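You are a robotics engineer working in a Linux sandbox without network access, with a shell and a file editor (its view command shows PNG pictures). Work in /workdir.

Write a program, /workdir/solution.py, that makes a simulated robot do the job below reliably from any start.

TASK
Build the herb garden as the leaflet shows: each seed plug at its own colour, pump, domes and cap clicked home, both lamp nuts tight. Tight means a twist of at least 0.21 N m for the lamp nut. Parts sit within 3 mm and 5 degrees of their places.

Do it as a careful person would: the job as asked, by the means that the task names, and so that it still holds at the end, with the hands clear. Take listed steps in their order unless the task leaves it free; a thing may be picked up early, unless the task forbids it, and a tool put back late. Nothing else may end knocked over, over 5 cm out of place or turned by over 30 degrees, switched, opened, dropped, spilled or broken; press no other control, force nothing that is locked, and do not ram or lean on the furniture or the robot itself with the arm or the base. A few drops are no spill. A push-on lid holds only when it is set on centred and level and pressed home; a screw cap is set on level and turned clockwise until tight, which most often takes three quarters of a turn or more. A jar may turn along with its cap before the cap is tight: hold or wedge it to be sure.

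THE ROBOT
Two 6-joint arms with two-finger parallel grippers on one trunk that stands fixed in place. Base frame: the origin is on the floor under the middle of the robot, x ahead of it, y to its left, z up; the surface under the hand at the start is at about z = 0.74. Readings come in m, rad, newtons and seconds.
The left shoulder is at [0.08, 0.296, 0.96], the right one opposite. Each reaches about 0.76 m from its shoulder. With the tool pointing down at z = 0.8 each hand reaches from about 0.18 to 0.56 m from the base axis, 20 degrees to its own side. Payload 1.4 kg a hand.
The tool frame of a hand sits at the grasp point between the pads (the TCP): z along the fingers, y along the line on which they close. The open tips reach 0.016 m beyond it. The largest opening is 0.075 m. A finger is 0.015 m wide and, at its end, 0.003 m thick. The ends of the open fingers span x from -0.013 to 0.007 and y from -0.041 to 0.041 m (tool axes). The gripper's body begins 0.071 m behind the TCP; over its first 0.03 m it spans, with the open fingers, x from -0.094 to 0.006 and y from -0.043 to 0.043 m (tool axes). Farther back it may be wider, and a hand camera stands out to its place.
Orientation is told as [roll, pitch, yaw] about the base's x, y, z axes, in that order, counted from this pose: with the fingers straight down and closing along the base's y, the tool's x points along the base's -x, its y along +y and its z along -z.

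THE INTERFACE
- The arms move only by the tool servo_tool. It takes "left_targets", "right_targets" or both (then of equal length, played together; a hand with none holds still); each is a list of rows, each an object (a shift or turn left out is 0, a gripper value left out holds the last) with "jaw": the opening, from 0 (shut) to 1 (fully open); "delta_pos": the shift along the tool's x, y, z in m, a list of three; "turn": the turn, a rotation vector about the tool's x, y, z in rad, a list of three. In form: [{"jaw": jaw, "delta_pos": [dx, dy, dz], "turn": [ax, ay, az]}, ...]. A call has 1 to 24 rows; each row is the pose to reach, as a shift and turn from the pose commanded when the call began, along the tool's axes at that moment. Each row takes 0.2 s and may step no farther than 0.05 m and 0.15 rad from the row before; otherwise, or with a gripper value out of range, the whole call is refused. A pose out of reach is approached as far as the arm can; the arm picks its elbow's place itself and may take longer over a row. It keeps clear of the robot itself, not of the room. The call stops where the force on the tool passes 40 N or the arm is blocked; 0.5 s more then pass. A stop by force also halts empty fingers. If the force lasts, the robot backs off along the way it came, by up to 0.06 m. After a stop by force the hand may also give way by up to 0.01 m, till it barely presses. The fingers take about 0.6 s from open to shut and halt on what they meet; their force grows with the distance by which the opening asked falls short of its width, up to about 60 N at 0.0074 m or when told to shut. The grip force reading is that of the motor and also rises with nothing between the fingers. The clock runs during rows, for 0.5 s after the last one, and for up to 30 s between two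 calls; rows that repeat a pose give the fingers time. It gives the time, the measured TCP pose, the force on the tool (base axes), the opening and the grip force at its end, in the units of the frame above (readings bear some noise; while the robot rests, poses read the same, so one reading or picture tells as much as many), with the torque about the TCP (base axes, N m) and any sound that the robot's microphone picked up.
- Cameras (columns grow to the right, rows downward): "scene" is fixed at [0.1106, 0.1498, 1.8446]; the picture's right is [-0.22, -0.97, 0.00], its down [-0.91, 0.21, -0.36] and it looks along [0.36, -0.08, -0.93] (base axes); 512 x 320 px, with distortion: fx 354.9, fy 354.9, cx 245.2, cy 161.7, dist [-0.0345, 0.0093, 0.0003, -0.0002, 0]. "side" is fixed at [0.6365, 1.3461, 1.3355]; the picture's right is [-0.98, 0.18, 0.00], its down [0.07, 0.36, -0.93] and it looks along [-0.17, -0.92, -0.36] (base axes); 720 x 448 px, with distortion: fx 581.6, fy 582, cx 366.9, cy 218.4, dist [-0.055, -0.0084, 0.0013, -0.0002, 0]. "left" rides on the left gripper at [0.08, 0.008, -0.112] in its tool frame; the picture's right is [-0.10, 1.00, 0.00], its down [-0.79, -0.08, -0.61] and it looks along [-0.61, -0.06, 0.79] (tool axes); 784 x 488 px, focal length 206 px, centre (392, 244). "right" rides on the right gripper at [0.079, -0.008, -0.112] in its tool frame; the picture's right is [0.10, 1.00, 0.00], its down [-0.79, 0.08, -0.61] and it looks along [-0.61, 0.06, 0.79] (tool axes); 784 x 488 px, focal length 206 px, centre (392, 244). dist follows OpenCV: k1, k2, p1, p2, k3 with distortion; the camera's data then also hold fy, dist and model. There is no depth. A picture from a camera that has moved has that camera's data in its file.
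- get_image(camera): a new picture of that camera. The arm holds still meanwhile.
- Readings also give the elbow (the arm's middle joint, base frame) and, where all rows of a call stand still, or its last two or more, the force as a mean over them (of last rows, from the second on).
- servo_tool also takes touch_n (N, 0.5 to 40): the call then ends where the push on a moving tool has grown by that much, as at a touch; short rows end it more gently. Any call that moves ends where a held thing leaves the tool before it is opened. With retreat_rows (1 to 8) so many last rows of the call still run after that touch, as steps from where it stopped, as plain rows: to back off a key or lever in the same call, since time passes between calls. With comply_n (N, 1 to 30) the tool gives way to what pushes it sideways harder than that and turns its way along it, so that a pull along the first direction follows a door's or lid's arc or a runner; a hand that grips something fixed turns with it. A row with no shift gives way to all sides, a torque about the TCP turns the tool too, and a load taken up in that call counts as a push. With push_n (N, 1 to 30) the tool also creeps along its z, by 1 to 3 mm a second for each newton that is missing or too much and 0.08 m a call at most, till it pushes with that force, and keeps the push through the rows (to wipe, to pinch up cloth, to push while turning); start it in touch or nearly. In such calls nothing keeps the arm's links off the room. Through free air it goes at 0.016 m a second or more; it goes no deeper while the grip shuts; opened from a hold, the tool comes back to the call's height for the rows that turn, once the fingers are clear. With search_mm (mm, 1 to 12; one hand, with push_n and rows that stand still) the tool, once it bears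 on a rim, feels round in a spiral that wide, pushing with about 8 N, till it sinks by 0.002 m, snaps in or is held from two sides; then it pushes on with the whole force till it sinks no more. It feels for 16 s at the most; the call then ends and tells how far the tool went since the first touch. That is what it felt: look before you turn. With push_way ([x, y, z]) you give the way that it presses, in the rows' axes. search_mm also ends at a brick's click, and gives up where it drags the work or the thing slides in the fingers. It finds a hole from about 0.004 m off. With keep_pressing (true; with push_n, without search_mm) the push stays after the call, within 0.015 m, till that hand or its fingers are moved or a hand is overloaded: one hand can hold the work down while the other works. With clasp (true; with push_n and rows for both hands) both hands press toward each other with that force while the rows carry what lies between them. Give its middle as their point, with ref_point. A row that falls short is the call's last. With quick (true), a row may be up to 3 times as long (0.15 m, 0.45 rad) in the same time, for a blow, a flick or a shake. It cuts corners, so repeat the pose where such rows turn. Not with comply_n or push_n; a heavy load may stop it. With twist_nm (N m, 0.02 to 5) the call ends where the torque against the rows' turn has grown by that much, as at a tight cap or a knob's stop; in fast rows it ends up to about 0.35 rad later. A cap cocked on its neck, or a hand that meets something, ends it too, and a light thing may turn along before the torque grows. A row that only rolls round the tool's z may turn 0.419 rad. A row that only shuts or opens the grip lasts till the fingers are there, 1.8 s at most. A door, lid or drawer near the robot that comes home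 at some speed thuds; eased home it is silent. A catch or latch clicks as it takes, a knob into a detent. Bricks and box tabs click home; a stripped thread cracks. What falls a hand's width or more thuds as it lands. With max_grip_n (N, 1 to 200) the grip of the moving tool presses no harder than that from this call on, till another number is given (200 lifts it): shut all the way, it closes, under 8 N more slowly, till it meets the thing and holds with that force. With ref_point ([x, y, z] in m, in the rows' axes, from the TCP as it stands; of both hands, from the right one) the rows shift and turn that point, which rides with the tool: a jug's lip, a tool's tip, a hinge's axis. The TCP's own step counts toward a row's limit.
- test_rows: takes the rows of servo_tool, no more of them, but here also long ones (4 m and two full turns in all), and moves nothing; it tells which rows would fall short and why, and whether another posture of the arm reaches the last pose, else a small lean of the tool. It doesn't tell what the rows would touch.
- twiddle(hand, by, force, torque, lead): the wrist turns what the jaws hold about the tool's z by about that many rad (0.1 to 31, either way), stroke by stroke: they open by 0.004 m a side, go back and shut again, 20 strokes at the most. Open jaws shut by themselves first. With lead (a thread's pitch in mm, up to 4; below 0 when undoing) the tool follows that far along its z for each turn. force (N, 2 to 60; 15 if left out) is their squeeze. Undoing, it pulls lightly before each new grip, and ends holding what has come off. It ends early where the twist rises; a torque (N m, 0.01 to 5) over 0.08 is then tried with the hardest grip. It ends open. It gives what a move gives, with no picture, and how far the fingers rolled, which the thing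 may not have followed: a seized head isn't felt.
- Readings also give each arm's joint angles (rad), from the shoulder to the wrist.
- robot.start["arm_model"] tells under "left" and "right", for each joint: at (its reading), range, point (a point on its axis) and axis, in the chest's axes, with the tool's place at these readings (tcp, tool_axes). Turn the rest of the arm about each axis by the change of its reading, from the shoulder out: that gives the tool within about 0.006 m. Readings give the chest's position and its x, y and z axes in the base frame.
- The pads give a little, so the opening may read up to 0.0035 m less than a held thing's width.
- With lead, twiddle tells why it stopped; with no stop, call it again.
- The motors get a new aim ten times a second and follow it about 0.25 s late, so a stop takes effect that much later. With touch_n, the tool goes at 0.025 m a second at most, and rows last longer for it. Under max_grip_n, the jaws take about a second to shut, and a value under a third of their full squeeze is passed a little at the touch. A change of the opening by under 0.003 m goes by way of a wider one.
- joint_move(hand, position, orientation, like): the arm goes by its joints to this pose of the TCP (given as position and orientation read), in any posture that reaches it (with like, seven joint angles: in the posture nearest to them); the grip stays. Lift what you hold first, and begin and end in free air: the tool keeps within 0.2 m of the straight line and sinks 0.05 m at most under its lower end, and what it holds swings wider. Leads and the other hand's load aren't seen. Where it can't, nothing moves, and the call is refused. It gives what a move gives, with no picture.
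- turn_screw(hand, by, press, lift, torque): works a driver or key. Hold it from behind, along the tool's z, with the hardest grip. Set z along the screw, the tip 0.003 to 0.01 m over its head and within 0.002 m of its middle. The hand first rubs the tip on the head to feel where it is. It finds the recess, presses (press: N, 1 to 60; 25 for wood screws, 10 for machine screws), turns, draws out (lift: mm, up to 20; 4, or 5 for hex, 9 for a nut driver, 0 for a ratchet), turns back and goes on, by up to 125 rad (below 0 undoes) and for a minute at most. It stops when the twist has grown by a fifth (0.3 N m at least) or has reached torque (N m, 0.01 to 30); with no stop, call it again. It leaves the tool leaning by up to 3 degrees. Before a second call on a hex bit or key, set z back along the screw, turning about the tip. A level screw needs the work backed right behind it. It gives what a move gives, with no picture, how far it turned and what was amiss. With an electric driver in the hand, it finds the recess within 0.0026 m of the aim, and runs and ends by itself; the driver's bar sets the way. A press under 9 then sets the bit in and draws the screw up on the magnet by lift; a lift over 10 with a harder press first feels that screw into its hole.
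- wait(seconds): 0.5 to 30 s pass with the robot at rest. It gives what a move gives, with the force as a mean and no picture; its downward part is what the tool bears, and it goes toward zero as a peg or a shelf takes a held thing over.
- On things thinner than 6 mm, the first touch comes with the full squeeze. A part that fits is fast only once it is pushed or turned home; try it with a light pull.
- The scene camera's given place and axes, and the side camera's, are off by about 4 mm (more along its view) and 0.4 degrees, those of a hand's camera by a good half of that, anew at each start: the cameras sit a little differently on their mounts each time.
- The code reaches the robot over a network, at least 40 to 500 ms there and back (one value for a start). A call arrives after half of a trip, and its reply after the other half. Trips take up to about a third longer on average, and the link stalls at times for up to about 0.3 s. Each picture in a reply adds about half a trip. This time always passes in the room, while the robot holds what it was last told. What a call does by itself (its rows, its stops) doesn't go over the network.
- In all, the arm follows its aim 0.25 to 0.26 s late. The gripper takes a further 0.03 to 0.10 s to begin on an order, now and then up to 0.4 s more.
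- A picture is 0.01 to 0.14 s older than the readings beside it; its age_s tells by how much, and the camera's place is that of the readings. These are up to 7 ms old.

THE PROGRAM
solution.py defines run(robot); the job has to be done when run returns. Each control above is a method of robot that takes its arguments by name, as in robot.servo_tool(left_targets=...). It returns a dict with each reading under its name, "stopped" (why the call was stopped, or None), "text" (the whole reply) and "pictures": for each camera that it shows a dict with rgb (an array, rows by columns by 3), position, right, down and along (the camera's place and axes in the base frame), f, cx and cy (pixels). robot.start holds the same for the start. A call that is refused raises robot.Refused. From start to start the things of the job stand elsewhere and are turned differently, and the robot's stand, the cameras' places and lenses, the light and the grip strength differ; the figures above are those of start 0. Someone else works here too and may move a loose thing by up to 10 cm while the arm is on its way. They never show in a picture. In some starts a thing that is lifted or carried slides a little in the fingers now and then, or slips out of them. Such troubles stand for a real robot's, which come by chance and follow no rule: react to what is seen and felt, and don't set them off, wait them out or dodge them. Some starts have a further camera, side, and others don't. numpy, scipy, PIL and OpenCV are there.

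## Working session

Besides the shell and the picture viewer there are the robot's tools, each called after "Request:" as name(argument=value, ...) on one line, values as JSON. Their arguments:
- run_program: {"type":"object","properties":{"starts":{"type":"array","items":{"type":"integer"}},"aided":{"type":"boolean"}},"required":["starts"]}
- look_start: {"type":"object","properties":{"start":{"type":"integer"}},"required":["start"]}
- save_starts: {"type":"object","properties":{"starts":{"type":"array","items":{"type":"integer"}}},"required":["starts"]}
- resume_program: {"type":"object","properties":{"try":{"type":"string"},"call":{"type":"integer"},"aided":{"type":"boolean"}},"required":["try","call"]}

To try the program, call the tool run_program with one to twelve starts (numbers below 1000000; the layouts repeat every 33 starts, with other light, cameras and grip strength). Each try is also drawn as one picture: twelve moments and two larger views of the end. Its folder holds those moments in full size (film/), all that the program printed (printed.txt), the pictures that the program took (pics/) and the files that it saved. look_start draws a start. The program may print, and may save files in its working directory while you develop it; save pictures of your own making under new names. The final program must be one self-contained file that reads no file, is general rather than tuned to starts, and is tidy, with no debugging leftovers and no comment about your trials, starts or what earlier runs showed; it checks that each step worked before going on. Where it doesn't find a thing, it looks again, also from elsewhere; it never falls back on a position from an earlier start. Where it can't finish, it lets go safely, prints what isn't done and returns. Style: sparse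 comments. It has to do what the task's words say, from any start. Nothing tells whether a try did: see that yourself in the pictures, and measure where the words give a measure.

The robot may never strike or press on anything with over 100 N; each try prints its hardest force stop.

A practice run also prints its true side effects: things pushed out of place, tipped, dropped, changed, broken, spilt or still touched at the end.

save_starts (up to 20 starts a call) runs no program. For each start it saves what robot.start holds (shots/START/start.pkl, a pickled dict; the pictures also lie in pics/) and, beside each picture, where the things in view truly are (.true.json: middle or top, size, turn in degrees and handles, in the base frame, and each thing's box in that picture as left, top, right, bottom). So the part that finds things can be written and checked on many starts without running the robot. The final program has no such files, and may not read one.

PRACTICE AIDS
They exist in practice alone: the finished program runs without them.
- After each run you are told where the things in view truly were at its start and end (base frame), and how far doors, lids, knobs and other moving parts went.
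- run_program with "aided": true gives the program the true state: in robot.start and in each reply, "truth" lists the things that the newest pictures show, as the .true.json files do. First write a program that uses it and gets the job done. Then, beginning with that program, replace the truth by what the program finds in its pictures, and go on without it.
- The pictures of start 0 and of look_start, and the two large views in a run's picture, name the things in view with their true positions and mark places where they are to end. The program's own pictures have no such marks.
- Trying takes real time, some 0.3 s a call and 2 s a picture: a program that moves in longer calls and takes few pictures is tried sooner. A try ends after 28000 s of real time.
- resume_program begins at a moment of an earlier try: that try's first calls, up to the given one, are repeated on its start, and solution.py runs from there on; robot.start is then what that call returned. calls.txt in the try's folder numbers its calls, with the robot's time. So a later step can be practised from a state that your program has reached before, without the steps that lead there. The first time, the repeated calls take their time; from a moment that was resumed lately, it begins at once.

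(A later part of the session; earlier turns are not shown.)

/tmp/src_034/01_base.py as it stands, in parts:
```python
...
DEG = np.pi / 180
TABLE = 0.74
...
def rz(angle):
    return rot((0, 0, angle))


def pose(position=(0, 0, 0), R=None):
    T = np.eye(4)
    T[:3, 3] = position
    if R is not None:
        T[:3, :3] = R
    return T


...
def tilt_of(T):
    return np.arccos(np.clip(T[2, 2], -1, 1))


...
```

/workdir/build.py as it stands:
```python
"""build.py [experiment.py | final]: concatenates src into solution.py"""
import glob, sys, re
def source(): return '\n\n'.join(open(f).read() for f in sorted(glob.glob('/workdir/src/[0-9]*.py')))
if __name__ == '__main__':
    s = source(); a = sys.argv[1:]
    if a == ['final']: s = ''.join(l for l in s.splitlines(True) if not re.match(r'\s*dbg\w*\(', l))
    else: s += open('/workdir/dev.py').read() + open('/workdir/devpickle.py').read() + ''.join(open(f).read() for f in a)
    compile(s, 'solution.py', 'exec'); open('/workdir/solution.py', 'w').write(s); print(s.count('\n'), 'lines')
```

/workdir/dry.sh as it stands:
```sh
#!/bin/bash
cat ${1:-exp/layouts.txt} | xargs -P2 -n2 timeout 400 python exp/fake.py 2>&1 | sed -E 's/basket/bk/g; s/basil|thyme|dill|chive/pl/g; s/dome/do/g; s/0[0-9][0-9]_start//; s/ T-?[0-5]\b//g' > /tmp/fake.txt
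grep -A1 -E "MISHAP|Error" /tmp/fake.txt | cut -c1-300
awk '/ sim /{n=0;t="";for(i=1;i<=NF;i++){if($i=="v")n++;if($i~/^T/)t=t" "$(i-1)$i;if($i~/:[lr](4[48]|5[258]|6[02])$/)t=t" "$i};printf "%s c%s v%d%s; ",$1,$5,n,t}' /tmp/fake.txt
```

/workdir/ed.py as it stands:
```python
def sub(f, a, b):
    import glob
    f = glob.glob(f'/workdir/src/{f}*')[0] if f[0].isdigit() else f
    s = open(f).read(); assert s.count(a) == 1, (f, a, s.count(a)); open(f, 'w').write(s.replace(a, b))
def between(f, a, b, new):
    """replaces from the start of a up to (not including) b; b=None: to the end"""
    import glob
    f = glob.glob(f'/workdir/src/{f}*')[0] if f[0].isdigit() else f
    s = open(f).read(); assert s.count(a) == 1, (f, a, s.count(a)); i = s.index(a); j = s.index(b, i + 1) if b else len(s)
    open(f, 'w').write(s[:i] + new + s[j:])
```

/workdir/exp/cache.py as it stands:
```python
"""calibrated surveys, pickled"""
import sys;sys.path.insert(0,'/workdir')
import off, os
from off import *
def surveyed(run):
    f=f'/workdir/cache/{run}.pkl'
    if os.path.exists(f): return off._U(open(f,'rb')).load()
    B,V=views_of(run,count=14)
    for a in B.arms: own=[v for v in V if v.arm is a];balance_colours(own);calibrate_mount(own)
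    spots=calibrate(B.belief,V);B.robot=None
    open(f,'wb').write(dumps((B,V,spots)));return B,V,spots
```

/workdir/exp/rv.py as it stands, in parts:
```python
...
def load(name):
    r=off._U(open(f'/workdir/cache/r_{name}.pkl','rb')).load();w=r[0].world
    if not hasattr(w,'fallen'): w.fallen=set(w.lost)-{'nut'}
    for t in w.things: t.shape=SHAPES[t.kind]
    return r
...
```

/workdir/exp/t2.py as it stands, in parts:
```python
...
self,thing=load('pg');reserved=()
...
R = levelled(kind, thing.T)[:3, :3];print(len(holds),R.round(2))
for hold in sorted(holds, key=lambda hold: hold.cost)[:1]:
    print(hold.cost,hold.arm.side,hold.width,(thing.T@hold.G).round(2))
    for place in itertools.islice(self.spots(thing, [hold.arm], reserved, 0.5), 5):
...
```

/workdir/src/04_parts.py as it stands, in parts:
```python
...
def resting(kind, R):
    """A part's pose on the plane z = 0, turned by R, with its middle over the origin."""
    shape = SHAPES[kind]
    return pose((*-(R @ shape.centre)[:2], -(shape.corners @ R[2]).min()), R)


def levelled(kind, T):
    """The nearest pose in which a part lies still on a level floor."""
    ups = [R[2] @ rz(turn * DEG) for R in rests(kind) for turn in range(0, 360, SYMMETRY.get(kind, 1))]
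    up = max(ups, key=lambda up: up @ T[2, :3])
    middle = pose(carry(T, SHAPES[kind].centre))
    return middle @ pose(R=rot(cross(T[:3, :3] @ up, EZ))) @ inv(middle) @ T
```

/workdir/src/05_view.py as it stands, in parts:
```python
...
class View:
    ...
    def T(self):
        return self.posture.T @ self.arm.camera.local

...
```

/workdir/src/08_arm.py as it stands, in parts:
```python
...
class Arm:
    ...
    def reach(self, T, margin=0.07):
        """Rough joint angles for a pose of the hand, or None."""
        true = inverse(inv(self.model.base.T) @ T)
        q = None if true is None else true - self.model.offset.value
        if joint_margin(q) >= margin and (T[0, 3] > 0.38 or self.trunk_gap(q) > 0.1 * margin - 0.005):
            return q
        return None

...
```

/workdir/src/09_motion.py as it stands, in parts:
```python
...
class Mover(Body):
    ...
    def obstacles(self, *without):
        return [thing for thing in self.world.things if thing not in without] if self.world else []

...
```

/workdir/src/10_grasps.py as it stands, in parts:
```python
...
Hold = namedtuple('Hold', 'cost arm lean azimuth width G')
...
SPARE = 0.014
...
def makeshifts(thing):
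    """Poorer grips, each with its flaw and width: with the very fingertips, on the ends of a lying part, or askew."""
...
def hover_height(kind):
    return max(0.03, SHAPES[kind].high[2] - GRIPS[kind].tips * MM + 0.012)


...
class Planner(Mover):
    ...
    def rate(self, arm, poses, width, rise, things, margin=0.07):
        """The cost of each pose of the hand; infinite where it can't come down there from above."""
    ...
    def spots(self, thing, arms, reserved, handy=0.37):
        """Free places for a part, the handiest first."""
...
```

```bash
cd /workdir && cat src/12_job.py; cat exp/pf.py
```

```text
# ---------------------------------------------------------------- the job

Step = namedtuple('Step', 'name kind action anchors arguments', defaults=[(), ()])
BAR_THICKNESS = 15.7 * MM
# The twist that the wrist reads on a tight nut: what is asked, the joints' friction and a margin.
TIGHT = 0.21 + 0.12 + 0.15
SLOPE = 2.7 * DEG
SWAY = doubt(0, (0.2, 0.2, 0))
SLANT, RUN_UP = 42 * DEG, 0.012


def leaflet():
    """The steps in their order; a fitted part's seat is given in mm on the part that an earlier step fitted."""
    def fit(name, kind, anchor, *seat):
        return Step(name, kind, 'fit', [anchor], (kind, *seat))

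    yield Step('tank within reach', 'tank', 'draw_tank')
    yield fit('pump', 'pump', 'tank within reach', (0, 0, 7.5), [Gate(62, 6), Gate(5.5, 0.7, 2.5, 11)], 20, CLICK)
    yield fit('deck', 'deck', 'tank within reach', (0, 0, 62), [Gate(20, 0.8)], 30)
    for herb, (_, x) in HERBS.items():
        yield fit(f'{herb} basket', 'basket', 'deck', (x, 0, -31.3), [Gate(35.8, 1.4)], 60)
    for herb in HERBS:
        yield fit(f'{herb} plug', herb, f'{herb} basket', (0, 0, 4.3), [Gate(44.7, 2.2), Gate(25.7, 1.3)], 70)
    for herb in HERBS:
        yield fit(f'{herb} dome', 'dome', f'{herb} basket', (0, 0, 39.8), [Gate(23.5, 2.5), Gate(9.1, 0.9)], 20, CLICK)
    yield fit('cap', 'cap', 'deck', (0, 0, 6.4), [Gate(16.4, 0.9)], 20, CLICK)
    for k, x in enumerate((-POST_X, POST_X), 1):
        yield fit(f'post {k}', 'post', 'tank within reach', (x, 0, 40), [Gate(29.4, 0.6)], 57, 6)
    yield Step('lamp bar', 'bar', 'mount_bar', ['post 1', 'post 2'])
    for k in (1, 2):
        yield fit(f'nut {k}', 'nut', f'post {k}', (0, 0, 171), [Gate(3.5, 0.9, -2)], 40)
    yield Step('nuts tight', 'nut', 'tighten', ['nut 1', 'nut 2'])


def between(A, B, share):
    return A @ small(difference(A, B) * share)


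class Gardener(Handler):
    """The steps of the leaflet."""

    def __init__(self, robot):
        super().__init__(robot)
        self.done = {}

    def ends(self, T):
        """For each arm, the sign of x at the end of a long part that is nearer to it."""
        return {arm: arm.sign * np.sign(T[1, 0]) for arm in self.arms}

    def workplace(self, tank):
        """The pose, straight ahead of which the way is free, in which both sockets are best reached."""
        fixed, options = self.obstacles(tank, *self.world.all(*SMALL)), []
        ahead = np.sign(tank.T[1, 0]) * 90
        for x, y, turn in itertools.product(np.arange(0.41, 0.56, 0.005), np.arange(-0.12, 0.17, 0.01),
                                            range(-9, 10, 3)):
            T = pose((x, y, TABLE), rz((ahead + turn) * DEG))
            far = max(norm((carry(T, EX * end * POST_X * MM) - shoulder(arm.side)[:3, 3])[:2])
                      for arm, end in self.ends(T).items())
            options.append((far + 0.001 * abs(turn), T))
        bar = self.world.all('bar')
        for _, T in sorted(options, key=lambda option: option[0]):
            balls = np.array([shape_balls(between(tank.T, T, share), tank.shape) for share in (0.35, 0.7, 1)])
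            if clearance(balls[-1] - (0.004, 0, 0, 0), bar, 0) > 0.029 and clearance(balls, fixed, 0).min() > 0.008:
                return T
        raise Mishap('there is no room to draw the tank nearer')

    def end_holds(self, thing, way, places, without):
        """A hold for each arm, at its end of a long part, that serves all along a way, or None."""
        chosen, things = [], self.obstacles(thing, *without)
        for arm, end in self.ends(thing.T).items():
            holds = [hold for x, y in places
                     for hold in self.holds(thing, thing.T, range(-40, 51, 10), [arm], (end * x, y, 0), 0, without)]
            costs = [self.rate(arm, [T @ hold.G for T in way], hold.width + SPARE, 0, things, 0.04).max()
                     + 0.2 * self.rate(arm, [thing.T @ hold.G], hold.width + 0.026, 0, [thing])[0] for hold in holds]
            if min(costs, default=np.inf) == np.inf:
                return None
            chosen.append(holds[np.argmin(costs)])
        dbg('end holds', [hold.lean for hold in chosen])
        return chosen

    def draw_tank(self):
        """Clears the way and draws the tank near enough to work on it with upright hands."""
        tank = self.world.the('tank')
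        goal = self.workplace(tank)
        way = [between(tank.T, goal, share) for share in np.linspace(0, 1, 16)]
        movable = [thing for thing in self.world.all(*SMALL)
                   if clearance(shape_balls(thing.T, thing.shape), [tank], 0) > 0.01 or self.any_holds(thing, thing.T)]
        holds = self.end_holds(tank, way + [raised(goal, 0.04)], [(0.1655, y) for y in (-0.025, 0, 0.025)], movable)
        if not holds:
            raise Mishap('the tank is out of reach')
        dbg('tank goal', goal[:3, 3], yaw_of(goal) / DEG, [h.lean for h in holds])
        balls = np.vstack([shape_balls(T, tank.shape) for T in way]
                          + [arm_balls(h.arm, h.arm.reach(T @ h.G), h.width + SPARE) for T in way for h in holds])
        nuts = dict(zip(sorted(self.world.all('nut'), key=lambda nut: -nut.T[1, 3]), self.ends(goal).items()))
        for thing in sorted(movable, key=lambda thing: -thing.shape.high[2]):
            kept = [goal] + [pose(-0.06 * EX) @ goal] * (thing in nuts)
            room = min(clearance(shape_balls(T, tank.shape), [thing], 0) for T in kept)
            if clearance(balls, [thing], 0) < 0.008 or room < (0.029 if thing in nuts else 0.015):
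                puts = []
                if thing in nuts:
                    arm, end = nuts[thing]
                    puts = self.holds(thing, goal @ pose((end * POST_X * MM, 0, 0.21)), LEANS[:4], [arm])
                self.park(thing, puts, [Posed(T, tank.shape) for T in way + kept])
        dbg_save(self, 'cleared')
        self.grasp(tank, *holds)
        grips = {arm: inv(tank.T) @ arm.T for arm in self.arms}
        self.follow({arm: [arm.solve(T @ G) for T in way] for arm, G in grips.items()})
        beyond = dict.fromkeys(grips, 0)
        for _ in range(3):
            misses = {arm: (carry(goal @ G, PAD) - carry(arm.T, PAD)) * (1, 1, 0) for arm, G in grips.items()}
            dbg('  dragged', *[miss / MM for miss in misses.values()])
            if max(map(norm, misses.values())) < 7 * MM:
                break
            beyond = {arm: np.clip(beyond[arm] + 0.8 * misses[arm], -0.04, 0.04) for arm in grips}
            self.follow({arm: list(np.linspace(arm.aim, arm.solve(pose(beyond[arm]) @ goal @ G), 5)[1:])
                         for arm, G in grips.items()})
        self.jaws(self.arms, holds[0].width + SPARE)
        tank.local = goal
        tank.forget(doubt((8, 5, 0.2), (0.05, 0.05, 2)))
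        self.rise(self.arms, 0.04)
        for arm in self.arms:
            self.confirm(arm, tank)
        self.world.changed |= len(movable) < len(self.world.all(*SMALL))
        dbg('tank', difference(goal, tank.T) / doubt(1, 1))
        return tank

    def mount_bar(self, *posts):
        """Lays the bar over one stud and then the other, with a hand at each of its holes."""
        def seat():
            a, b = (carry(post.T, EZ * SHOULDER) for post in posts)
            return pose((a + b) / 2, rz(yaw + wrap(np.arctan2(b[1] - a[1], b[0] - a[0]) - yaw, np.pi)))

        def over(height, slope=0.0):
            T = raised(seat(), height)
            return pose(T[:3, 3], rx(slope) @ ry(-tilt * (0.3 + 0.7 * height / 0.04)) @ T[:3, :3])

        def poses(T):
            return {arm: T @ inv(local) for arm, local in in_hand.items()}

        def bring(way):
            self.follow({arm: [arm.solve(poses(T)[arm]) for T in way] for arm in self.arms})

        def aim(arm):
            hole = carry(arm.T @ in_hand[arm], EX * self.ends(origin)[arm] * POST_X * MM)
            return Aim(hole, carry(own[arm].T, EZ * own[arm].shape.high[2]), 0)

        def sight(arm, anew=True):
            bar.parent, bar.local = arm, in_hand[arm]
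            if anew:
                bar.forget(0)
                bar.loosen(doubt((1.5, 0.4, 1.5), (1, 1.5, 1)), arm.T)
                own[arm].loosen(SWAY)
                self.confirm(arm, own[arm], bar)
                in_hand[arm] = bar.local
            near, far = aim(arm), aim(self.other(arm))
            far.mark[1:] = (far.point + near.mark - near.point)[1], near.mark[2] + SLOPE * (far.point - near.point)[1]
            return {arm: near, self.other(arm): far}

        own = {self.nearer(post.T): post for post in posts}
        bar = self.world.the('bar')
        self.world.ground(bar, self.world.floor_under(bar.T, bar.shape, bar))
        origin, yaw = bar.T, yaw_of(bar.T)
        for spans, tilt in itertools.product([(0.155, 0.17), (0.11, 0.13)], np.array([0, 3, 6, 9, 13]) * DEG):
            before = raised(between(origin, over(0.04), 0.3), 0.7 * (over(0.04) - origin)[2, 3])
            way = [between(A, B, share) for A, B in ((origin, before), (before, over(0.04)))
                   for share in np.linspace(0.1, 1, 10)]
            places = [(span, np.clip(0.26 - origin[0, 3], 0, 0.004) * origin[0, 1]) for span in spans]
            holds = self.end_holds(bar, way + [over(0.04, SLOPE), over(0)], places, self.world.all('tank', 'deck'))
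            if holds:
                break
        else:
            raise Mishap('the bar cannot be lifted over the posts')
        dbg('tilt', tilt / DEG, [hold.G[:2, 3] for hold in holds])
        self.grasp(bar, *holds)
        in_hand = {hold.arm: inv(pose(-hold.G[1, 3] * EY) @ hold.G) for hold in holds}
        self.left.held = self.right.held = bar
        try:
            for part in (way[:2], way[2:10], way[10:]):
                bring(part)
                for arm in self.arms:
                    sight(arm)
            self.glide(poses(over(0.04, SLOPE)))
            for arm in (self.right, self.left):
                self.enter(functools.partial(sight, arm), Gate(25, 1.1))
            self.glide(poses(over(-MM)), 0.004)
            studs = [(aim.mark - aim.point)[2] for aim in (sight(arm)[arm] for arm in self.arms)]
            dbg('studs', np.array(studs) / MM)
            if min(studs) < BAR_THICKNESS + 4 * MM:
                raise Mishap('the bar does not come down onto the posts')
        except Mishap:
            self.play({arm: [arm.q] for arm in self.arms})
            reached = np.argmin([norm((poses(T)[self.left] - self.left.T)[:3, 3]) for T in way])
            self.glide(poses(way[reached]), 0.006)
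            bring(way[reached::-1] + [origin])
            raise
        self.left.held = self.right.held = None
        bar.parent, bar.local = posts[0].parent, inv(posts[0].parent.T) @ seat()
        bar.forget(doubt((0.8, 0.8, 0.15), (0.5, 0.05, 0.25)))
        self.jaws(self.arms, holds[0].width + SPARE)
        self.rise(self.arms, 0.035)
        for arm in self.arms:
            self.look(arm, bar)
        dbg('bar', difference(seat(), bar.T) / doubt(1, 1))
        return bar

    def gap_under(self, arm, nut):
        """Looks how high a nut on its stud stands over the bar."""
        bar = self.world.the('bar')
        bar.loosen(doubt((0.5, 0.5, 0), (0.2, 0, 0.2)))
        nut.parent.loosen(SWAY)
        nut.loosen(doubt((0.2, 0.2, 0.8), 0))
        self.confirm(arm, bar, nut)
        dbg('  nut at', (inv(bar.T) @ nut.T)[:3, 3] / MM, 'tilt', (inv(bar.T) @ nut.T)[:2, 2] / DEG)
        return (inv(bar.T) @ nut.T)[2, 3] - BAR_THICKNESS

    def start_nut(self, arm, seat):
        """Sets a nut on its stud, turns it into the thread and tries it with a light pull."""
        nut, bar = arm.held, self.world.the('bar')
        self.thread(arm, seat)
        axis, way = pose(nut.T[:3, 3]), [arm.q]
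        for k in range(1, 20):
            T = raised(axis @ pose(R=rz(-0.1 * k)) @ inv(axis) @ arm.T, -2 * MM)
            if arm.reach(raised(T, 0.02), 0.04) is None or arm.reach(T) is None:
                break
            way.append(arm.solve(T))
        self.play({arm: arm.lead(way + way[-1:])})
        down = arm.T
        dbg('  first stroke', len(way), arm.twist, (nut.T - seat.T)[:3, 3] / MM)
        self.play({arm: arm.lead(arm.line(raised(down, CLEAR), 0.002))})
        covariance = np.diag(doubt((1.5, 1.5, 3), (1, 1, 0.4)) ** 2)
        seen = fit([self.picture(arm)], raised(bar.T, 2 * MM), bar.shape, covariance, self.world.scene(bar))
        gap = (inv(seen.T) @ nut.T)[2, 3] - BAR_THICKNESS
        dbg('  pulled', (arm.T - down)[:3, 3] / MM, 'gap %.1f' % (gap / MM), seen.support, difference(bar.T, seen.T) / doubt(1, 1))
        if gap > 11 * MM or not arm.laden:
            raise Mishap('the nut has not caught its thread')
        self.press(arm, down, axis[:3, 3], [6])
        self.release(arm)

    def swing(self, arm, nut):
        """The grips on a nut along the longest clockwise turn that an arm can give it."""
        things, runs = self.obstacles(nut, *self.world.all('bar', 'post')), []
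        for lean in (15, 25, 35):
            grips = [grasp_pose('nut', lean, azimuth) for azimuth in range(175, -180, -7)]
            costs = self.rate(arm, [pose(nut.T[:3, 3]) @ G for G in grips], 0.055, 0.03, things)
            runs += [[G for G, _ in run] for free, run in itertools.groupby(zip(grips, costs < np.inf), lambda e: e[1])
                     if free]
        best = max(runs, key=lambda run: min(len(run), 26), default=[])[:26]
        if len(best) < 6:
            raise Mishap('there is no room to turn the nut')
        return best

    def stroke(self, nuts, swings):
        """Grips nuts, turns them till they resist and swings the open hands back. Tells the first twist on each."""
        poses = {arm: [pose(nut.T[:3, 3]) @ G for G in swings[arm]] for arm, nut in nuts.items()}
        self.approach({arm: way[0] for arm, way in poses.items()}, 2 * MM, 2 * MM)
        self.shut(nuts, 50)
        if min(arm.width for arm in nuts) < 0.024:
            raise Mishap('the fingers did not close on the nut')
        ways = {arm: [arm.solve(raised(T, -0.5 * MM)) for T in way] for arm, way in poses.items()}
        self.play({arm: arm.lead(way[:2]) for arm, way in ways.items()})
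        twists = {arm: arm.twist for arm in nuts}
        loose = {arm: arm.lead(way[2:]) for arm, way in ways.items() if twists[arm] < TIGHT}
        if loose:
            self.play(loose, twist_nm=float(np.clip(0.4 - max(twists[arm] for arm in loose), 0.08, 0.25)))
        dbg('  stroke', [(arm.side[0], twists[arm], arm.twist, round(arm.width / MM, 1)) for arm in nuts])
        self.jaws(nuts, 0.055)
        backs = {arm: way[np.argmax([T[:3, 1] @ arm.T[:3, 1] for T in way])::-2] + way[:1]
                 for arm, way in poses.items()}
        self.follow({arm: [arm.solve(raised(T, 5 * MM)) for T in way] for arm, way in backs.items()}, quick=True)
        return twists

    def tighten(self, *nuts):
        """Turns both nuts, stroke by stroke, till they bear on the bar and take the twist that is asked."""
        loose = {self.nearer(nut.T): nut for nut in nuts}
        swings = {arm: self.swing(arm, nut) for arm, nut in loose.items()}
        starts = {arm: raised(pose(nut.T[:3, 3]) @ swings[arm][0], 0.025) for arm, nut in loose.items()}
        self.go({arm: arm.solve(T) for arm, T in starts.items()}, 0.055)
        for _ in range(10 + 400 // min(map(len, swings.values()))):
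            gaps = {arm: self.gap_under(arm, nut) for arm, nut in loose.items()}
            for arm, twist in self.stroke(loose, swings).items():
                if twist >= TIGHT and gaps[arm] > 3 * MM:
                    raise Mishap('a nut jams before it reaches the bar')
                if twist >= TIGHT:
                    del loose[arm]
                    self.rise([arm], 0.03)
            if not loose:
                return nuts[0]
        raise Mishap('a nut does not get tight')

    def nearer(self, T):
        """The arm on whose side of the tank a pose lies."""
        return self.left if T[1, 3] > self.world.the('tank').T[1, 3] else self.right

    def deliver(self, put, arm, place):
        """Puts a held part somewhere, and tries again as long as it stays in the hand."""
        for tries_left in (2, 1, 0):
            try:
                return put(arm, place)
            except Mishap as mishap:
                dbg('MISHAP in hand', mishap)
                self.play({arm: [arm.q]})
                if not (tries_left and arm.laden):
                    raise
                self.rise([arm], max(0.02, self.sunken(arm.held) + 0.012))
                arm.held.loosen(doubt((3, 0.3, 3), (1, 6, 1)), arm.T)
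                self.confirm(arm, arm.held)

    def park(self, thing, puts, reserved):
        """Moves a part clear of the reserved poses."""
        hold, T = self.plan(thing, puts, reserved)
        self.pick(thing, hold)
        self.deliver(self.set_down, hold.arm, T)

    def raking(self, arm, thing):
        """A slanting post's pose before a stroke, and the stroke: toward the arm, or aside if that way is barred."""
        def room(aside):
            shifts = np.array([(0, aside / 2, 0), (0, aside, 0), (-0.03, aside, 0), (-0.06, aside, 0)]) @ R.T
            balls = np.vstack([shape_balls(pose(shift) @ thing.T, thing.shape) for shift in shifts])
            return min(clearance(balls, self.obstacles(thing, arm.held), 0), 0.006) - 0.01 * abs(aside)

        x, y, _ = thing.middle - shoulder(arm.side)[:3, 3]
        R = rz(np.arctan2(y, x))
        axes, aside = pose((*thing.middle[:2], TABLE), R), max(0.012 * np.arange(-8, 9), key=room)
        x, y, z = carry(inv(axes) @ thing.T, thing.shape.points).T
        if aside:
            foot = (0.008, -np.sign(aside) * (y.max() + 0.008 + RUN_UP), 0.014)
            shift = EY * np.clip(1.3 * aside, -0.03, 0.03)
        else:
            foot = ((x + z * np.tan(SLANT)).max() - 0.004 + RUN_UP, 0, 0.018)
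            shift = -0.04 * EX
        return axes @ pose(foot, ry(-SLANT)), R @ shift

    def rake(self, arm, thing):
        """Draws a part that is out of reach nearer with a post from the holder, and puts the post back."""
        puts = [(post, self.holds(post, self.raking(arm, thing)[0], [30], [arm], rise=0.04))
                for post in self.world.all('post') if post.parent and post not in self.done.values()]
        pairs = [(pair, post) for post, holds in puts
                 if (pair := matching('post', self.any_holds(post, post.T), holds))]
        if not pairs:
            return
        (_, hold, _), post = min(pairs, key=lambda entry: entry[0][0])
        holder = self.world.the('holder')
        seat = Seat(holder, 'post', (inv(holder.T) @ post.T)[:3, 3] / MM, [Gate(21, 1.1)], 57)
        self.pick(post, hold)
        grip = self.best_spin(arm, self.raking(arm, thing)[0], 0.04)
        self.go({arm: arm.solve(raised(self.raking(arm, thing)[0], 0.04) @ grip @ inv(post.local))})
        for _ in range(8):
            self.unsettle(arm)
            self.confirm(arm, thing, post)
            dbg('  now', thing.T[:3, 3], thing.T[:2, 2])
            start, shift = self.raking(arm, thing)
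            if self.any_holds(thing, pose(0.03 * start[:3, 0] * (1, 1, 0)) @ thing.T, post):
                break
            T = start @ grip @ inv(post.local)
            self.glide({arm: raised(T, 0.04)})
            self.approach({arm: T}, 3 * MM, 3 * MM)
            dbg('  raking', shift / MM, (post.T - start)[:3, 3] / MM, arm.q)
            self.glide({arm: pose(shift + RUN_UP * unit(shift)) @ T}, 0.004)
            dbg('  raked', (post.T - start)[:3, 3] / MM)
            self.glide({arm: pose(shift + 0.008 * EZ) @ T})
            self.rise([arm], 0.032)
            thing.local = pose(shift) @ thing.T
            thing.loosen(doubt((5, 5, 0), 0), np.eye(4))
        self.deliver(self.insert, arm, seat)
        self.secure(arm, post, seat)

    def free(self, thing):
        """Moves the loose parts away that keep the hands from a part, or draws it nearer."""
        balls = shape_balls(thing.T, thing.shape)
        for other in sorted(self.world.all(*SMALL), key=lambda other: clearance(balls, [other], 0)):
            if other is not thing and not other.parent and clearance(balls, [other], 0) < 0.025:
                if not self.any_holds(thing, thing.T) and self.any_holds(other, other.T):
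                    self.park(other, [], [thing])
        far = {arm: norm((thing.middle - shoulder(arm.side)[:3, 3])[:2]) for arm in self.arms}
        if min(far.values()) > 0.66 and not self.any_holds(thing, thing.T):
            self.rake(min(far, key=far.get), thing)

    def fit(self, anchor, kind, *place):
        """Fetches a part, regripping it on the way if need be, and fits it."""
        seat = self.world.expected = Seat(anchor, kind, *place)
        loose = [thing for thing in self.world.all(kind) if thing not in self.done.values()]
        if not loose:
            raise Mishap(f'no {kind} is to be found')
        thing = min(loose, key=lambda thing: norm(thing.middle - seat.T[:3, 3]) / self.world.trust(kind, thing.T) ** 3)
        arms = [self.nearer(seat.T)] if kind in ('post', 'nut') else self.arms
        for _ in range(7):
            puts = self.holds(thing, seat.T, seat.leans, arms, rise=seat.overhead)
            puts = [put for put in puts if kind != 'post' or put.azimuth % 180 == 90]
            if not puts:
                raise Mishap(f'the place of the {kind} cannot be reached')
            if seat.bears(thing, *NEARLY * (seat.force == CLICK)) and self.world.trust(kind, thing.T) == 1:
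                arm = puts[0].arm
                self.go({arm: arm.solve(raised(seat.T @ puts[0].G, hover_height(kind)))}, puts[0].width + SPARE)
                break
            self.free(thing)
            hold, T = self.plan(thing, puts)
            arm = hold.arm
            self.pick(thing, hold)
            if T is None:
                self.deliver(self.start_nut if kind == 'nut' else self.insert, arm, seat)
                break
            self.deliver(self.set_down, arm, T)
        else:
            raise Mishap(f'no grip on the {kind} serves to fit it')
        self.secure(arm, thing, seat)
        self.world.expected, self.clicked = None, False
        return thing

    def let_go(self):
        """Sets down what the hands still hold, opens them and lifts them clear."""
        self.play({arm: [arm.q] for arm in self.arms})
        for arm in self.arms:
            thing = arm.held
            if arm.laden and thing.kind != 'bar':
                with contextlib.suppress(Mishap):
                    self.rise([arm], max(0.02, self.sunken(thing) + 0.012))
                for place in itertools.islice(self.spots(thing, [arm], []), 6):
                    with contextlib.suppress(Mishap):
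                        if arm.laden:
                            self.set_down(arm, pose(place) @ resting(thing.kind, levelled(thing.kind, thing.T)[:3, :3]))
            if arm.held:
                self.world.lose(arm.held)
                arm.held = None
        shut = [arm for arm in self.arms if arm.shut]
        if shut:
            self.jaws(shut, max(arm.width for arm in shut) + SPARE)
        with contextlib.suppress(Mishap):
            self.rise(self.arms, 0.06)

    def left_to_do(self):
        things = self.world.things if self.world else []
        return [step for step in leaflet() if self.done.get(step.name) not in things]

    def build(self):
        """Works through the leaflet; after a mishap it lets go, looks round again and takes the step anew."""
        failures, surprises = Counter(), 0
        while self.left_to_do():
            step = self.left_to_do()[0]
            try:
                if not self.world:
                    self.survey()
                    dbg_save(self, 'survey')
                elif self.world.changed:
                    known = list(self.world.things)
                    self.resurvey(step.kind)
                    for thing in self.world.all('post', *SMALL):
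                        if thing not in known and not thing.parent:
                            self.inspect(thing)
                else:
                    anchors = [self.done[name] for name in step.anchors]
                    self.done[step.name] = getattr(self, step.action)(*anchors, *step.arguments)
                    self.left.troubles, self.right.troubles, surprises = [], [], 0
                    dbg_save(self, step.name)
            except Mishap as mishap:
                dbg('MISHAP', step.name, mishap)
                surprises += isinstance(mishap, Surprise)
                if isinstance(mishap, Surprise) and surprises % 4:
                    continue
                failures[step.name] += 1
                for arm in self.arms:
                    arm.troubles.append(arm.q)
                    arm.drag[:] = arm.FRICTION
                self.let_go()
                if failures[step.name] > 8:
                    raise
                if self.world:
                    self.world.changed = True


def run(robot):
    gardener = Gardener(robot)
    try:
        gardener.build()
    except Exception as trouble:
        dbg(traceback.format_exc())
        print(f'Stopped: {trouble}. Not done:', ', '.join(step.name for step in gardener.left_to_do()))
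    with contextlib.suppress(Mishap, robot.Refused):
        if gardener.left.shut or gardener.right.shut:
            gardener.let_go()
        gardener.withdraw(gardener.arms)
"""pump anywhere in the tank: can it be gripped?"""
import sys;sys.path[:0]=['/workdir/exp']
from rv import *
off.dbg=lambda *a:None
G,t=load('pg');tank=G.world.the('tank');rng=np.random.default_rng(int(sys.argv[1]));T0=t.T
def can():
    if G.any_holds(t,t.T): return 'h'
    try: h,T=G.stretch(t,());return 'n' if h.width<0.01 else 'm'
    except Mishap: return '-'
c=time.process_time();print('393:',can(),'%.1f s'%(time.process_time()-c))
res=[]
while len(res)<int(sys.argv[2]):
    k=rng.choice(4,p=[.35,.25,.3,.1]);x,y,yaw=rng.uniform(-.14,.14),rng.uniform(-.04,.04),rng.uniform(0,6.3)
    T=pose((x,y,0.0072),rz(yaw))@resting('pump',rests('pump')[k])
    if abs(x)<0.045: T=raised(T,0.006)
    if tank.shape.distance(carry(T,t.shape.points)).min()<0: continue
    t.local=tank.T@T;res.append((can(),k,x,y,yaw/DEG))
print(Counter(r[0] for r in res));print(' '.join('%d(%d,%d,%d)'%(r[1],r[2]*1000,r[3]*1000,r[4]%180) for r in sorted(res,key=lambda r:r[2]) if r[0]=='-'))
```

```bash
cd /workdir && cat > exp/st.py <<'E'
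import sys;sys.path[:0]=['/workdir/exp']
from rv import *
off.dbg=lambda *a:None
G,t=load('pg');self=G;thing=t
print(t.T.round(3), tilt_of(t.T)/DEG)
kind, things, holds = thing.kind, self.obstacles(thing), []
for arm, (flaw, width, grips) in itertools.product(self.arms, makeshifts(thing)):
    costs = self.rate(arm, [thing.T @ G for G in grips], width + SPARE, hover_height(kind), things, 0.002)
    holds += [Hold(cost + flaw, arm, None, None, width, G) for cost, G in zip(costs, grips) if cost < np.inf]
R = levelled(kind, thing.T)[:3, :3]
print(R.round(2))
for hold in sorted(holds, key=lambda hold: hold.cost)[:46]:
    c=time.process_time();n=0;m=0
    for place in itertools.islice(self.spots(thing, [hold.arm], (), 0.5), 25):
        poses = [pose(place) @ resting(kind, rz(yaw * DEG) @ R) for yaw in range(-60, 61, 10)]
        costs = self.rate(hold.arm, [T @ hold.G for T in poses], hold.width + SPARE, 0.03, things)
        n+=(costs<np.inf).sum()
        m+=sum(hold.arm.reach(T@hold.G,0.07) is not None for T in poses)
    H=poses[0]@hold.G
    print(hold.arm.side,round(hold.cost,1),round(hold.width*1000),'z %.1f'%((H[2,3]-TABLE)*1000),'lean %.0f'%(180-tilt_of(thing.T@hold.G)/DEG),'y tilt %.2f'%H[2,1],n,m,'%.1f s'%(time.process_time()-c))
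E
timeout 280 python exp/st.py
```

```text
[[ 0.862 -0.211 -0.461  0.424]
 [-0.47   0.01  -0.882  0.016]
 [ 0.191  0.977 -0.091  0.769]
 [ 0.     0.     0.     1.   ]] 95.23249678325668
[[ 0.88 -0.   -0.47]
 [-0.47  0.   -0.88]
 [ 0.    1.   -0.  ]]
right 6.4 44 z 25.6 lean 0 y tilt 0.02 0 36 0.1 s
right 6.4 41 z 25.5 lean 0 y tilt -0.04 0 34 0.1 s
right 6.4 44 z 25.8 lean 10 y tilt 0.02 17 43 0.1 s
left 6.5 44 z 25.8 lean 10 y tilt 0.02 63 77 0.1 s
right 6.9 44 z 25.5 lean 0 y tilt 0.02 0 35 0.1 s
left 7.0 44 z 25.6 lean 0 y tilt 0.02 34 53 0.1 s
right 7.3 44 z 25.9 lean 10 y tilt 0.02 28 46 0.1 s
left 7.4 44 z 25.9 lean 10 y tilt 0.02 74 79 0.1 s
right 7.7 41 z 28.4 lean 0 y tilt -0.04 1 34 0.1 s
left 7.9 41 z 25.5 lean 0 y tilt -0.04 38 54 0.1 s
right 7.9 44 z 28.6 lean 0 y tilt 0.02 0 36 0.1 s
right 7.9 44 z 28.7 lean 10 y tilt 0.02 35 42 0.1 s
left 8.0 44 z 28.7 lean 10 y tilt 0.02 75 77 0.1 s
left 8.1 44 z 25.5 lean 0 y tilt 0.02 34 50 0.1 s
right 8.2 44 z 28.9 lean 10 y tilt 0.02 35 46 0.1 s
left 8.2 44 z 28.9 lean 10 y tilt 0.02 76 79 0.1 s
right 8.4 44 z 28.4 lean 0 y tilt 0.02 0 35 0.1 s
left 8.6 44 z 28.6 lean 0 y tilt 0.02 35 53 0.1 s
right 9.2 41 z 31.3 lean 0 y tilt -0.04 6 34 0.1 s
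left 9.3 41 z 28.4 lean 0 y tilt -0.04 38 53 0.1 s
right 9.4 44 z 31.5 lean 0 y tilt 0.02 1 36 0.1 s
right 9.4 44 z 31.7 lean 10 y tilt 0.02 33 42 0.1 s
left 9.5 44 z 31.7 lean 10 y tilt 0.02 73 76 0.1 s
right 9.6 50 z 25.3 lean 0 y tilt 0.07 1 36 0.1 s
right 9.7 44 z 31.8 lean 10 y tilt 0.02 35 46 0.1 s
left 9.7 44 z 31.8 lean 10 y tilt 0.02 76 79 0.1 s
left 9.7 44 z 28.4 lean 0 y tilt 0.02 35 50 0.1 s
right 9.8 44 z 25.8 lean 20 y tilt 0.02 48 57 0.1 s
left 9.8 44 z 25.8 lean 20 y tilt 0.02 102 103 0.1 s
left 9.8 50 z 25.3 lean 0 y tilt 0.07 32 48 0.1 s
right 9.9 44 z 31.4 lean 0 y tilt 0.02 0 34 0.1 s
left 10.2 44 z 31.5 lean 0 y tilt 0.02 36 53 0.1 s
left 10.2 41 z 31.6 lean 10 y tilt -0.04 76 80 0.1 s
right 10.6 44 z 28.7 lean 20 y tilt 0.02 50 59 0.1 s
left 10.6 44 z 28.7 lean 20 y tilt 0.02 102 103 0.1 s
right 10.8 41 z 31.6 lean 10 y tilt -0.04 35 43 0.1 s
left 10.9 41 z 31.3 lean 0 y tilt -0.04 40 51 0.1 s
right 11.2 50 z 28.3 lean 0 y tilt 0.07 1 36 0.1 s
left 11.3 44 z 31.4 lean 0 y tilt 0.02 34 49 0.1 s
left 11.4 50 z 28.3 lean 0 y tilt 0.07 32 48 0.1 s
right 11.5 44 z 31.7 lean 20 y tilt 0.02 57 66 0.1 s
left 11.6 44 z 31.7 lean 20 y tilt 0.02 102 103 0.1 s
right 12.8 50 z 31.2 lean 0 y tilt 0.07 2 36 0.1 s
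left 12.9 50 z 31.2 lean 0 y tilt 0.07 32 47 0.1 s
right 13.4 50 z 31.5 lean 10 y tilt 0.07 31 42 0.1 s
left 14.1 50 z 31.5 lean 10 y tilt 0.07 69 73 0.1 s
```

```bash
cd /workdir && python - <<'E'
from ed import *
sub('10',"key=lambda hold: hold.cost)[:1]:\n            for place","key=lambda hold: hold.cost)[:12]:\n            for place")
E
python build.py && (timeout 280 python exp/pf.py 1 60 & timeout 280 python exp/pf.py 2 60; wait)
```

```text
2841 lines
393: m 1.0 s
Counter({'h': 40, 'm': 13, 'n': 5, '-': 2})
2(-113,-24,119) 1(128,16,86)
393: m 1.0 s
Counter({'h': 33, 'm': 11, 'n': 10, '-': 6})
2(-124,-9,22) 1(-123,11,16) 1(-114,10,42) 1(116,15,0) 1(124,24,173) 1(126,-28,162)
```

```bash
cd /workdir && (cat exp/layouts.txt; echo 049_start390 047_start357) | xargs -P2 -n6 timeout 280 python exp/det.py > /tmp/det3.txt 2>&1; sort /tmp/det3.txt | cut -c1-200 | head -60; echo; sort /tmp/det2.txt | cut -c1-200| head -40
```

```text
0 L0 t11 miss | weak rack.81 baske.47 0.47,-0.17 | dz 0.1
1 L1 t10 miss | weak rack.96 0.46,-0.27 | dz 0.0
10 L10 t10 miss | weak NOPIN! rack.72 0.51,-0.23 | dz -0.2 bar[3, -6, 0]
106 L7 t10 miss | weak rack.88 0.51,-0.24 | dz -0.2
108 L9 t10 miss | weak rack.72 baske.34 0.40,-0.17 | dz -0.2
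110 L11 t9 miss | weak rack.81 0.44,-0.33 | dz -0.1
111 L12 t9 miss | weak rack.92 0.40,-0.33 | dz -0.1
112 L13 t12 miss | weak rack.87 dill.36 0.46,-0.27 | dz -0.1
113 L14 t10 miss | weak rack.65 0.48,-0.26 | dz -0.3 bar[3, -9, 0]
114 L15 t10 miss | weak rack.73 0.52,-0.12 | dz -0.2
115 L16 t10 miss | weak rack.89 0.48,-0.23 | dz -0.2
116 L17 t10 miss | weak rack.95 0.51,-0.27 | dz -0.2
117 L18 t10 miss | weak rack.90 0.46,-0.22 | dz -0.2
118 L19 t9 miss | weak rack.00 0.50,-0.28 | dz -0.2
119 L20 t10 miss | weak rack.80 baske.31 0.38,-0.24 | dz -0.1
121 L22 t9 miss | weak rack.89 0.45,-0.32 | dz -0.1
122 L23 t10 miss | weak rack.98 0.43,-0.27 | dz -0.1
123 L24 t9 miss | weak rack.71 0.49,-0.19 | dz -0.2
124 L25 t9 miss | weak rack.74 thyme.45 0.49,-0.33 | dz -0.3
125 L26 t9 miss | weak rack.86 0.43,-0.30 | dz -0.1
126 L27 t9 miss | weak rack.85 0.49,-0.33 | dz -0.2
127 L28 t9 miss | weak rack.81 0.58,-0.15 | dz -0.1
128 L29 t9 miss | weak rack.82 0.46,-0.23 | dz -0.1
129 L30 t9 miss | weak rack.89 0.47,-0.28 | dz -0.2
130 L31 t10 miss | weak rack.87 0.44,-0.33 | dz -0.1
131 L32 t9 miss | weak rack.93 0.46,-0.22 | dz -0.2
178 L13 t12 miss | weak rack.98 dill.38 0.46,-0.27 | dz -0.1
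21 L21 t11 miss | weak rack.95 0.45,-0.28 | dz -0.2
3 L3 t10 miss | weak rack.90 0.46,-0.23 | dz 0.0
35 L2 t9 miss | weak rack.90 0.46,-0.27 | dz -0.1
357 L27 t9 miss | weak rack.90 0.49,-0.33 | dz -0.2
390 L27 t10 miss | weak rack.87 0.49,-0.33 | dz -0.2
4 L4 t10 miss | weak rack.86 0.42,-0.34 | dz -0.1
71 L5 t9 miss | weak rack.79 0.45,-0.28 | dz -0.2
72 L6 t9 miss | weak rack.96 thyme.46 0.46,-0.26 | dz -0.1
8 L8 t11 miss | weak rack.96 baske.41 0.41,-0.23 | dz 0.0

0 L0 t10 miss | weak rack.81 0.47,-0.17 | dz 0.1
1 L1 t10 miss | weak rack.96 0.46,-0.27 | dz 0.0
10 L10 t10 miss | weak NOPIN! rack.72 0.51,-0.23 | dz -0.2 bar[3, -6, 0]
106 L7 t9 miss | weak rack.88 0.51,-0.24 | dz -0.2
108 L9 t9 miss | weak rack.72 baske.34 0.40,-0.17 | dz -0.2
110 L11 t9 miss | weak rack.81 0.44,-0.33 | dz -0.1
111 L12 t9 miss | weak rack.92 0.40,-0.33 | dz -0.1
112 L13 t10 miss | weak rack.87 dill.36 0.46,-0.27 | dz -0.1
113 L14 t9 miss | weak rack.65 0.48,-0.26 | dz -0.3 bar[3, -9, 0]
114 L15 t8 miss | weak rack.73 0.52,-0.12 | dz -0.2
115 L16 t8 miss | weak rack.89 0.48,-0.23 | dz -0.2
116 L17 t10 miss | weak rack.95 0.51,-0.27 | dz -0.2
117 L18 t9 miss | weak rack.90 0.46,-0.22 | dz -0.2
118 L19 t7 miss | weak rack.00 0.50,-0.28 | dz -0.2
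119 L20 t9 miss | weak rack.80 baske.31 0.38,-0.24 | dz -0.1
121 L22 t10 miss | weak rack.86 0.45,-0.32 | dz -0.1
122 L23 t8 miss | weak rack.99 0.43,-0.27 | dz -0.1
123 L24 t8 miss | weak rack.70 0.49,-0.19 | dz -0.2
124 L25 t8 miss | weak rack.74 thyme.45 0.49,-0.33 | dz -0.3
125 L26 t8 miss | weak rack.86 0.43,-0.30 | dz -0.1
126 L27 t9 miss | weak rack.84 0.49,-0.33 | dz -0.2
127 L28 t8 miss | weak rack.81 0.58,-0.15 | dz -0.1
128 L29 t9 miss | weak rack.82 0.46,-0.23 | dz -0.1
129 L30 t8 miss | weak rack.89 0.47,-0.28 | dz -0.2
130 L31 t8 miss | weak rack.89 0.44,-0.33 | dz -0.1
131 L32 t8 miss | weak rack.93 0.46,-0.22 | dz -0.2
178 L13 t10 miss | weak rack.98 dill.38 0.46,-0.27 | dz -0.1
21 L21 t10 miss | weak rack.95 0.45,-0.28 | dz -0.2
3 L3 t9 miss | weak rack.90 0.46,-0.23 | dz 0.0
35 L2 t9 miss | weak rack.90 0.46,-0.27 | dz -0.1
4 L4 t10 miss | weak rack.86 0.42,-0.34 | dz -0.1
71 L5 t10 miss | weak rack.79 0.45,-0.28 | dz -0.2
72 L6 t8 miss | weak rack.96 thyme.46 0.46,-0.26 | dz -0.1
8 L8 t11 miss | weak rack.96 baske.41 0.41,-0.23 | dz 0.0
```

```bash
cd /workdir && python build.py final && python unused.py; awk 'length>120' solution.py | wc -l; python build.py && timeout 560 ./dry.sh 2>&1 | tail -20
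```

```text
2721 lines
unused local edges {'eye'}
unused local candidates {'score'}
attrs never read {'angle'}
0
2841 lines
10 c16 v8; 4 c14 v6; 0 c22 v10; 1 c18 v8; 21 c19 v7; 3 c22 v10; 8 c23 v9 pl:r70T-8 T-8T-12; 35 c16 v9; 71 c16 v6 deck:l10T-6; 72 c14 v8; 106 c16 v9 nut:l20T-6; 108 c14 v7 do:r20T-7; 110 c16 v6; 111 c13 v7; 112 c19 v9; 113 c16 v9; 114 c18 v9; 115 c17 v7; 116 c18 v10 do:r40T-8; 117 c17 v8 vT-6; 118 c15 v6; 119 c16 v7; 121 c16 v9; 122 c17 v8 do:r10T-6; 123 c19 v10 vT-6 do:r10T-9; 124 c20 v8 nut:l10T-16 T-16T-9 nut:r10T-8; 125 c18 v9; 126 c21 v10 nut:l20T-6 T-6T-17; 127 c17 v8 do:r20T-8; 128 c13 v6 vT-6; 129 c15 v6; 130 c19 v7 deck:l10T-6; 131 c13 v8; 178 c19 v9; 
```

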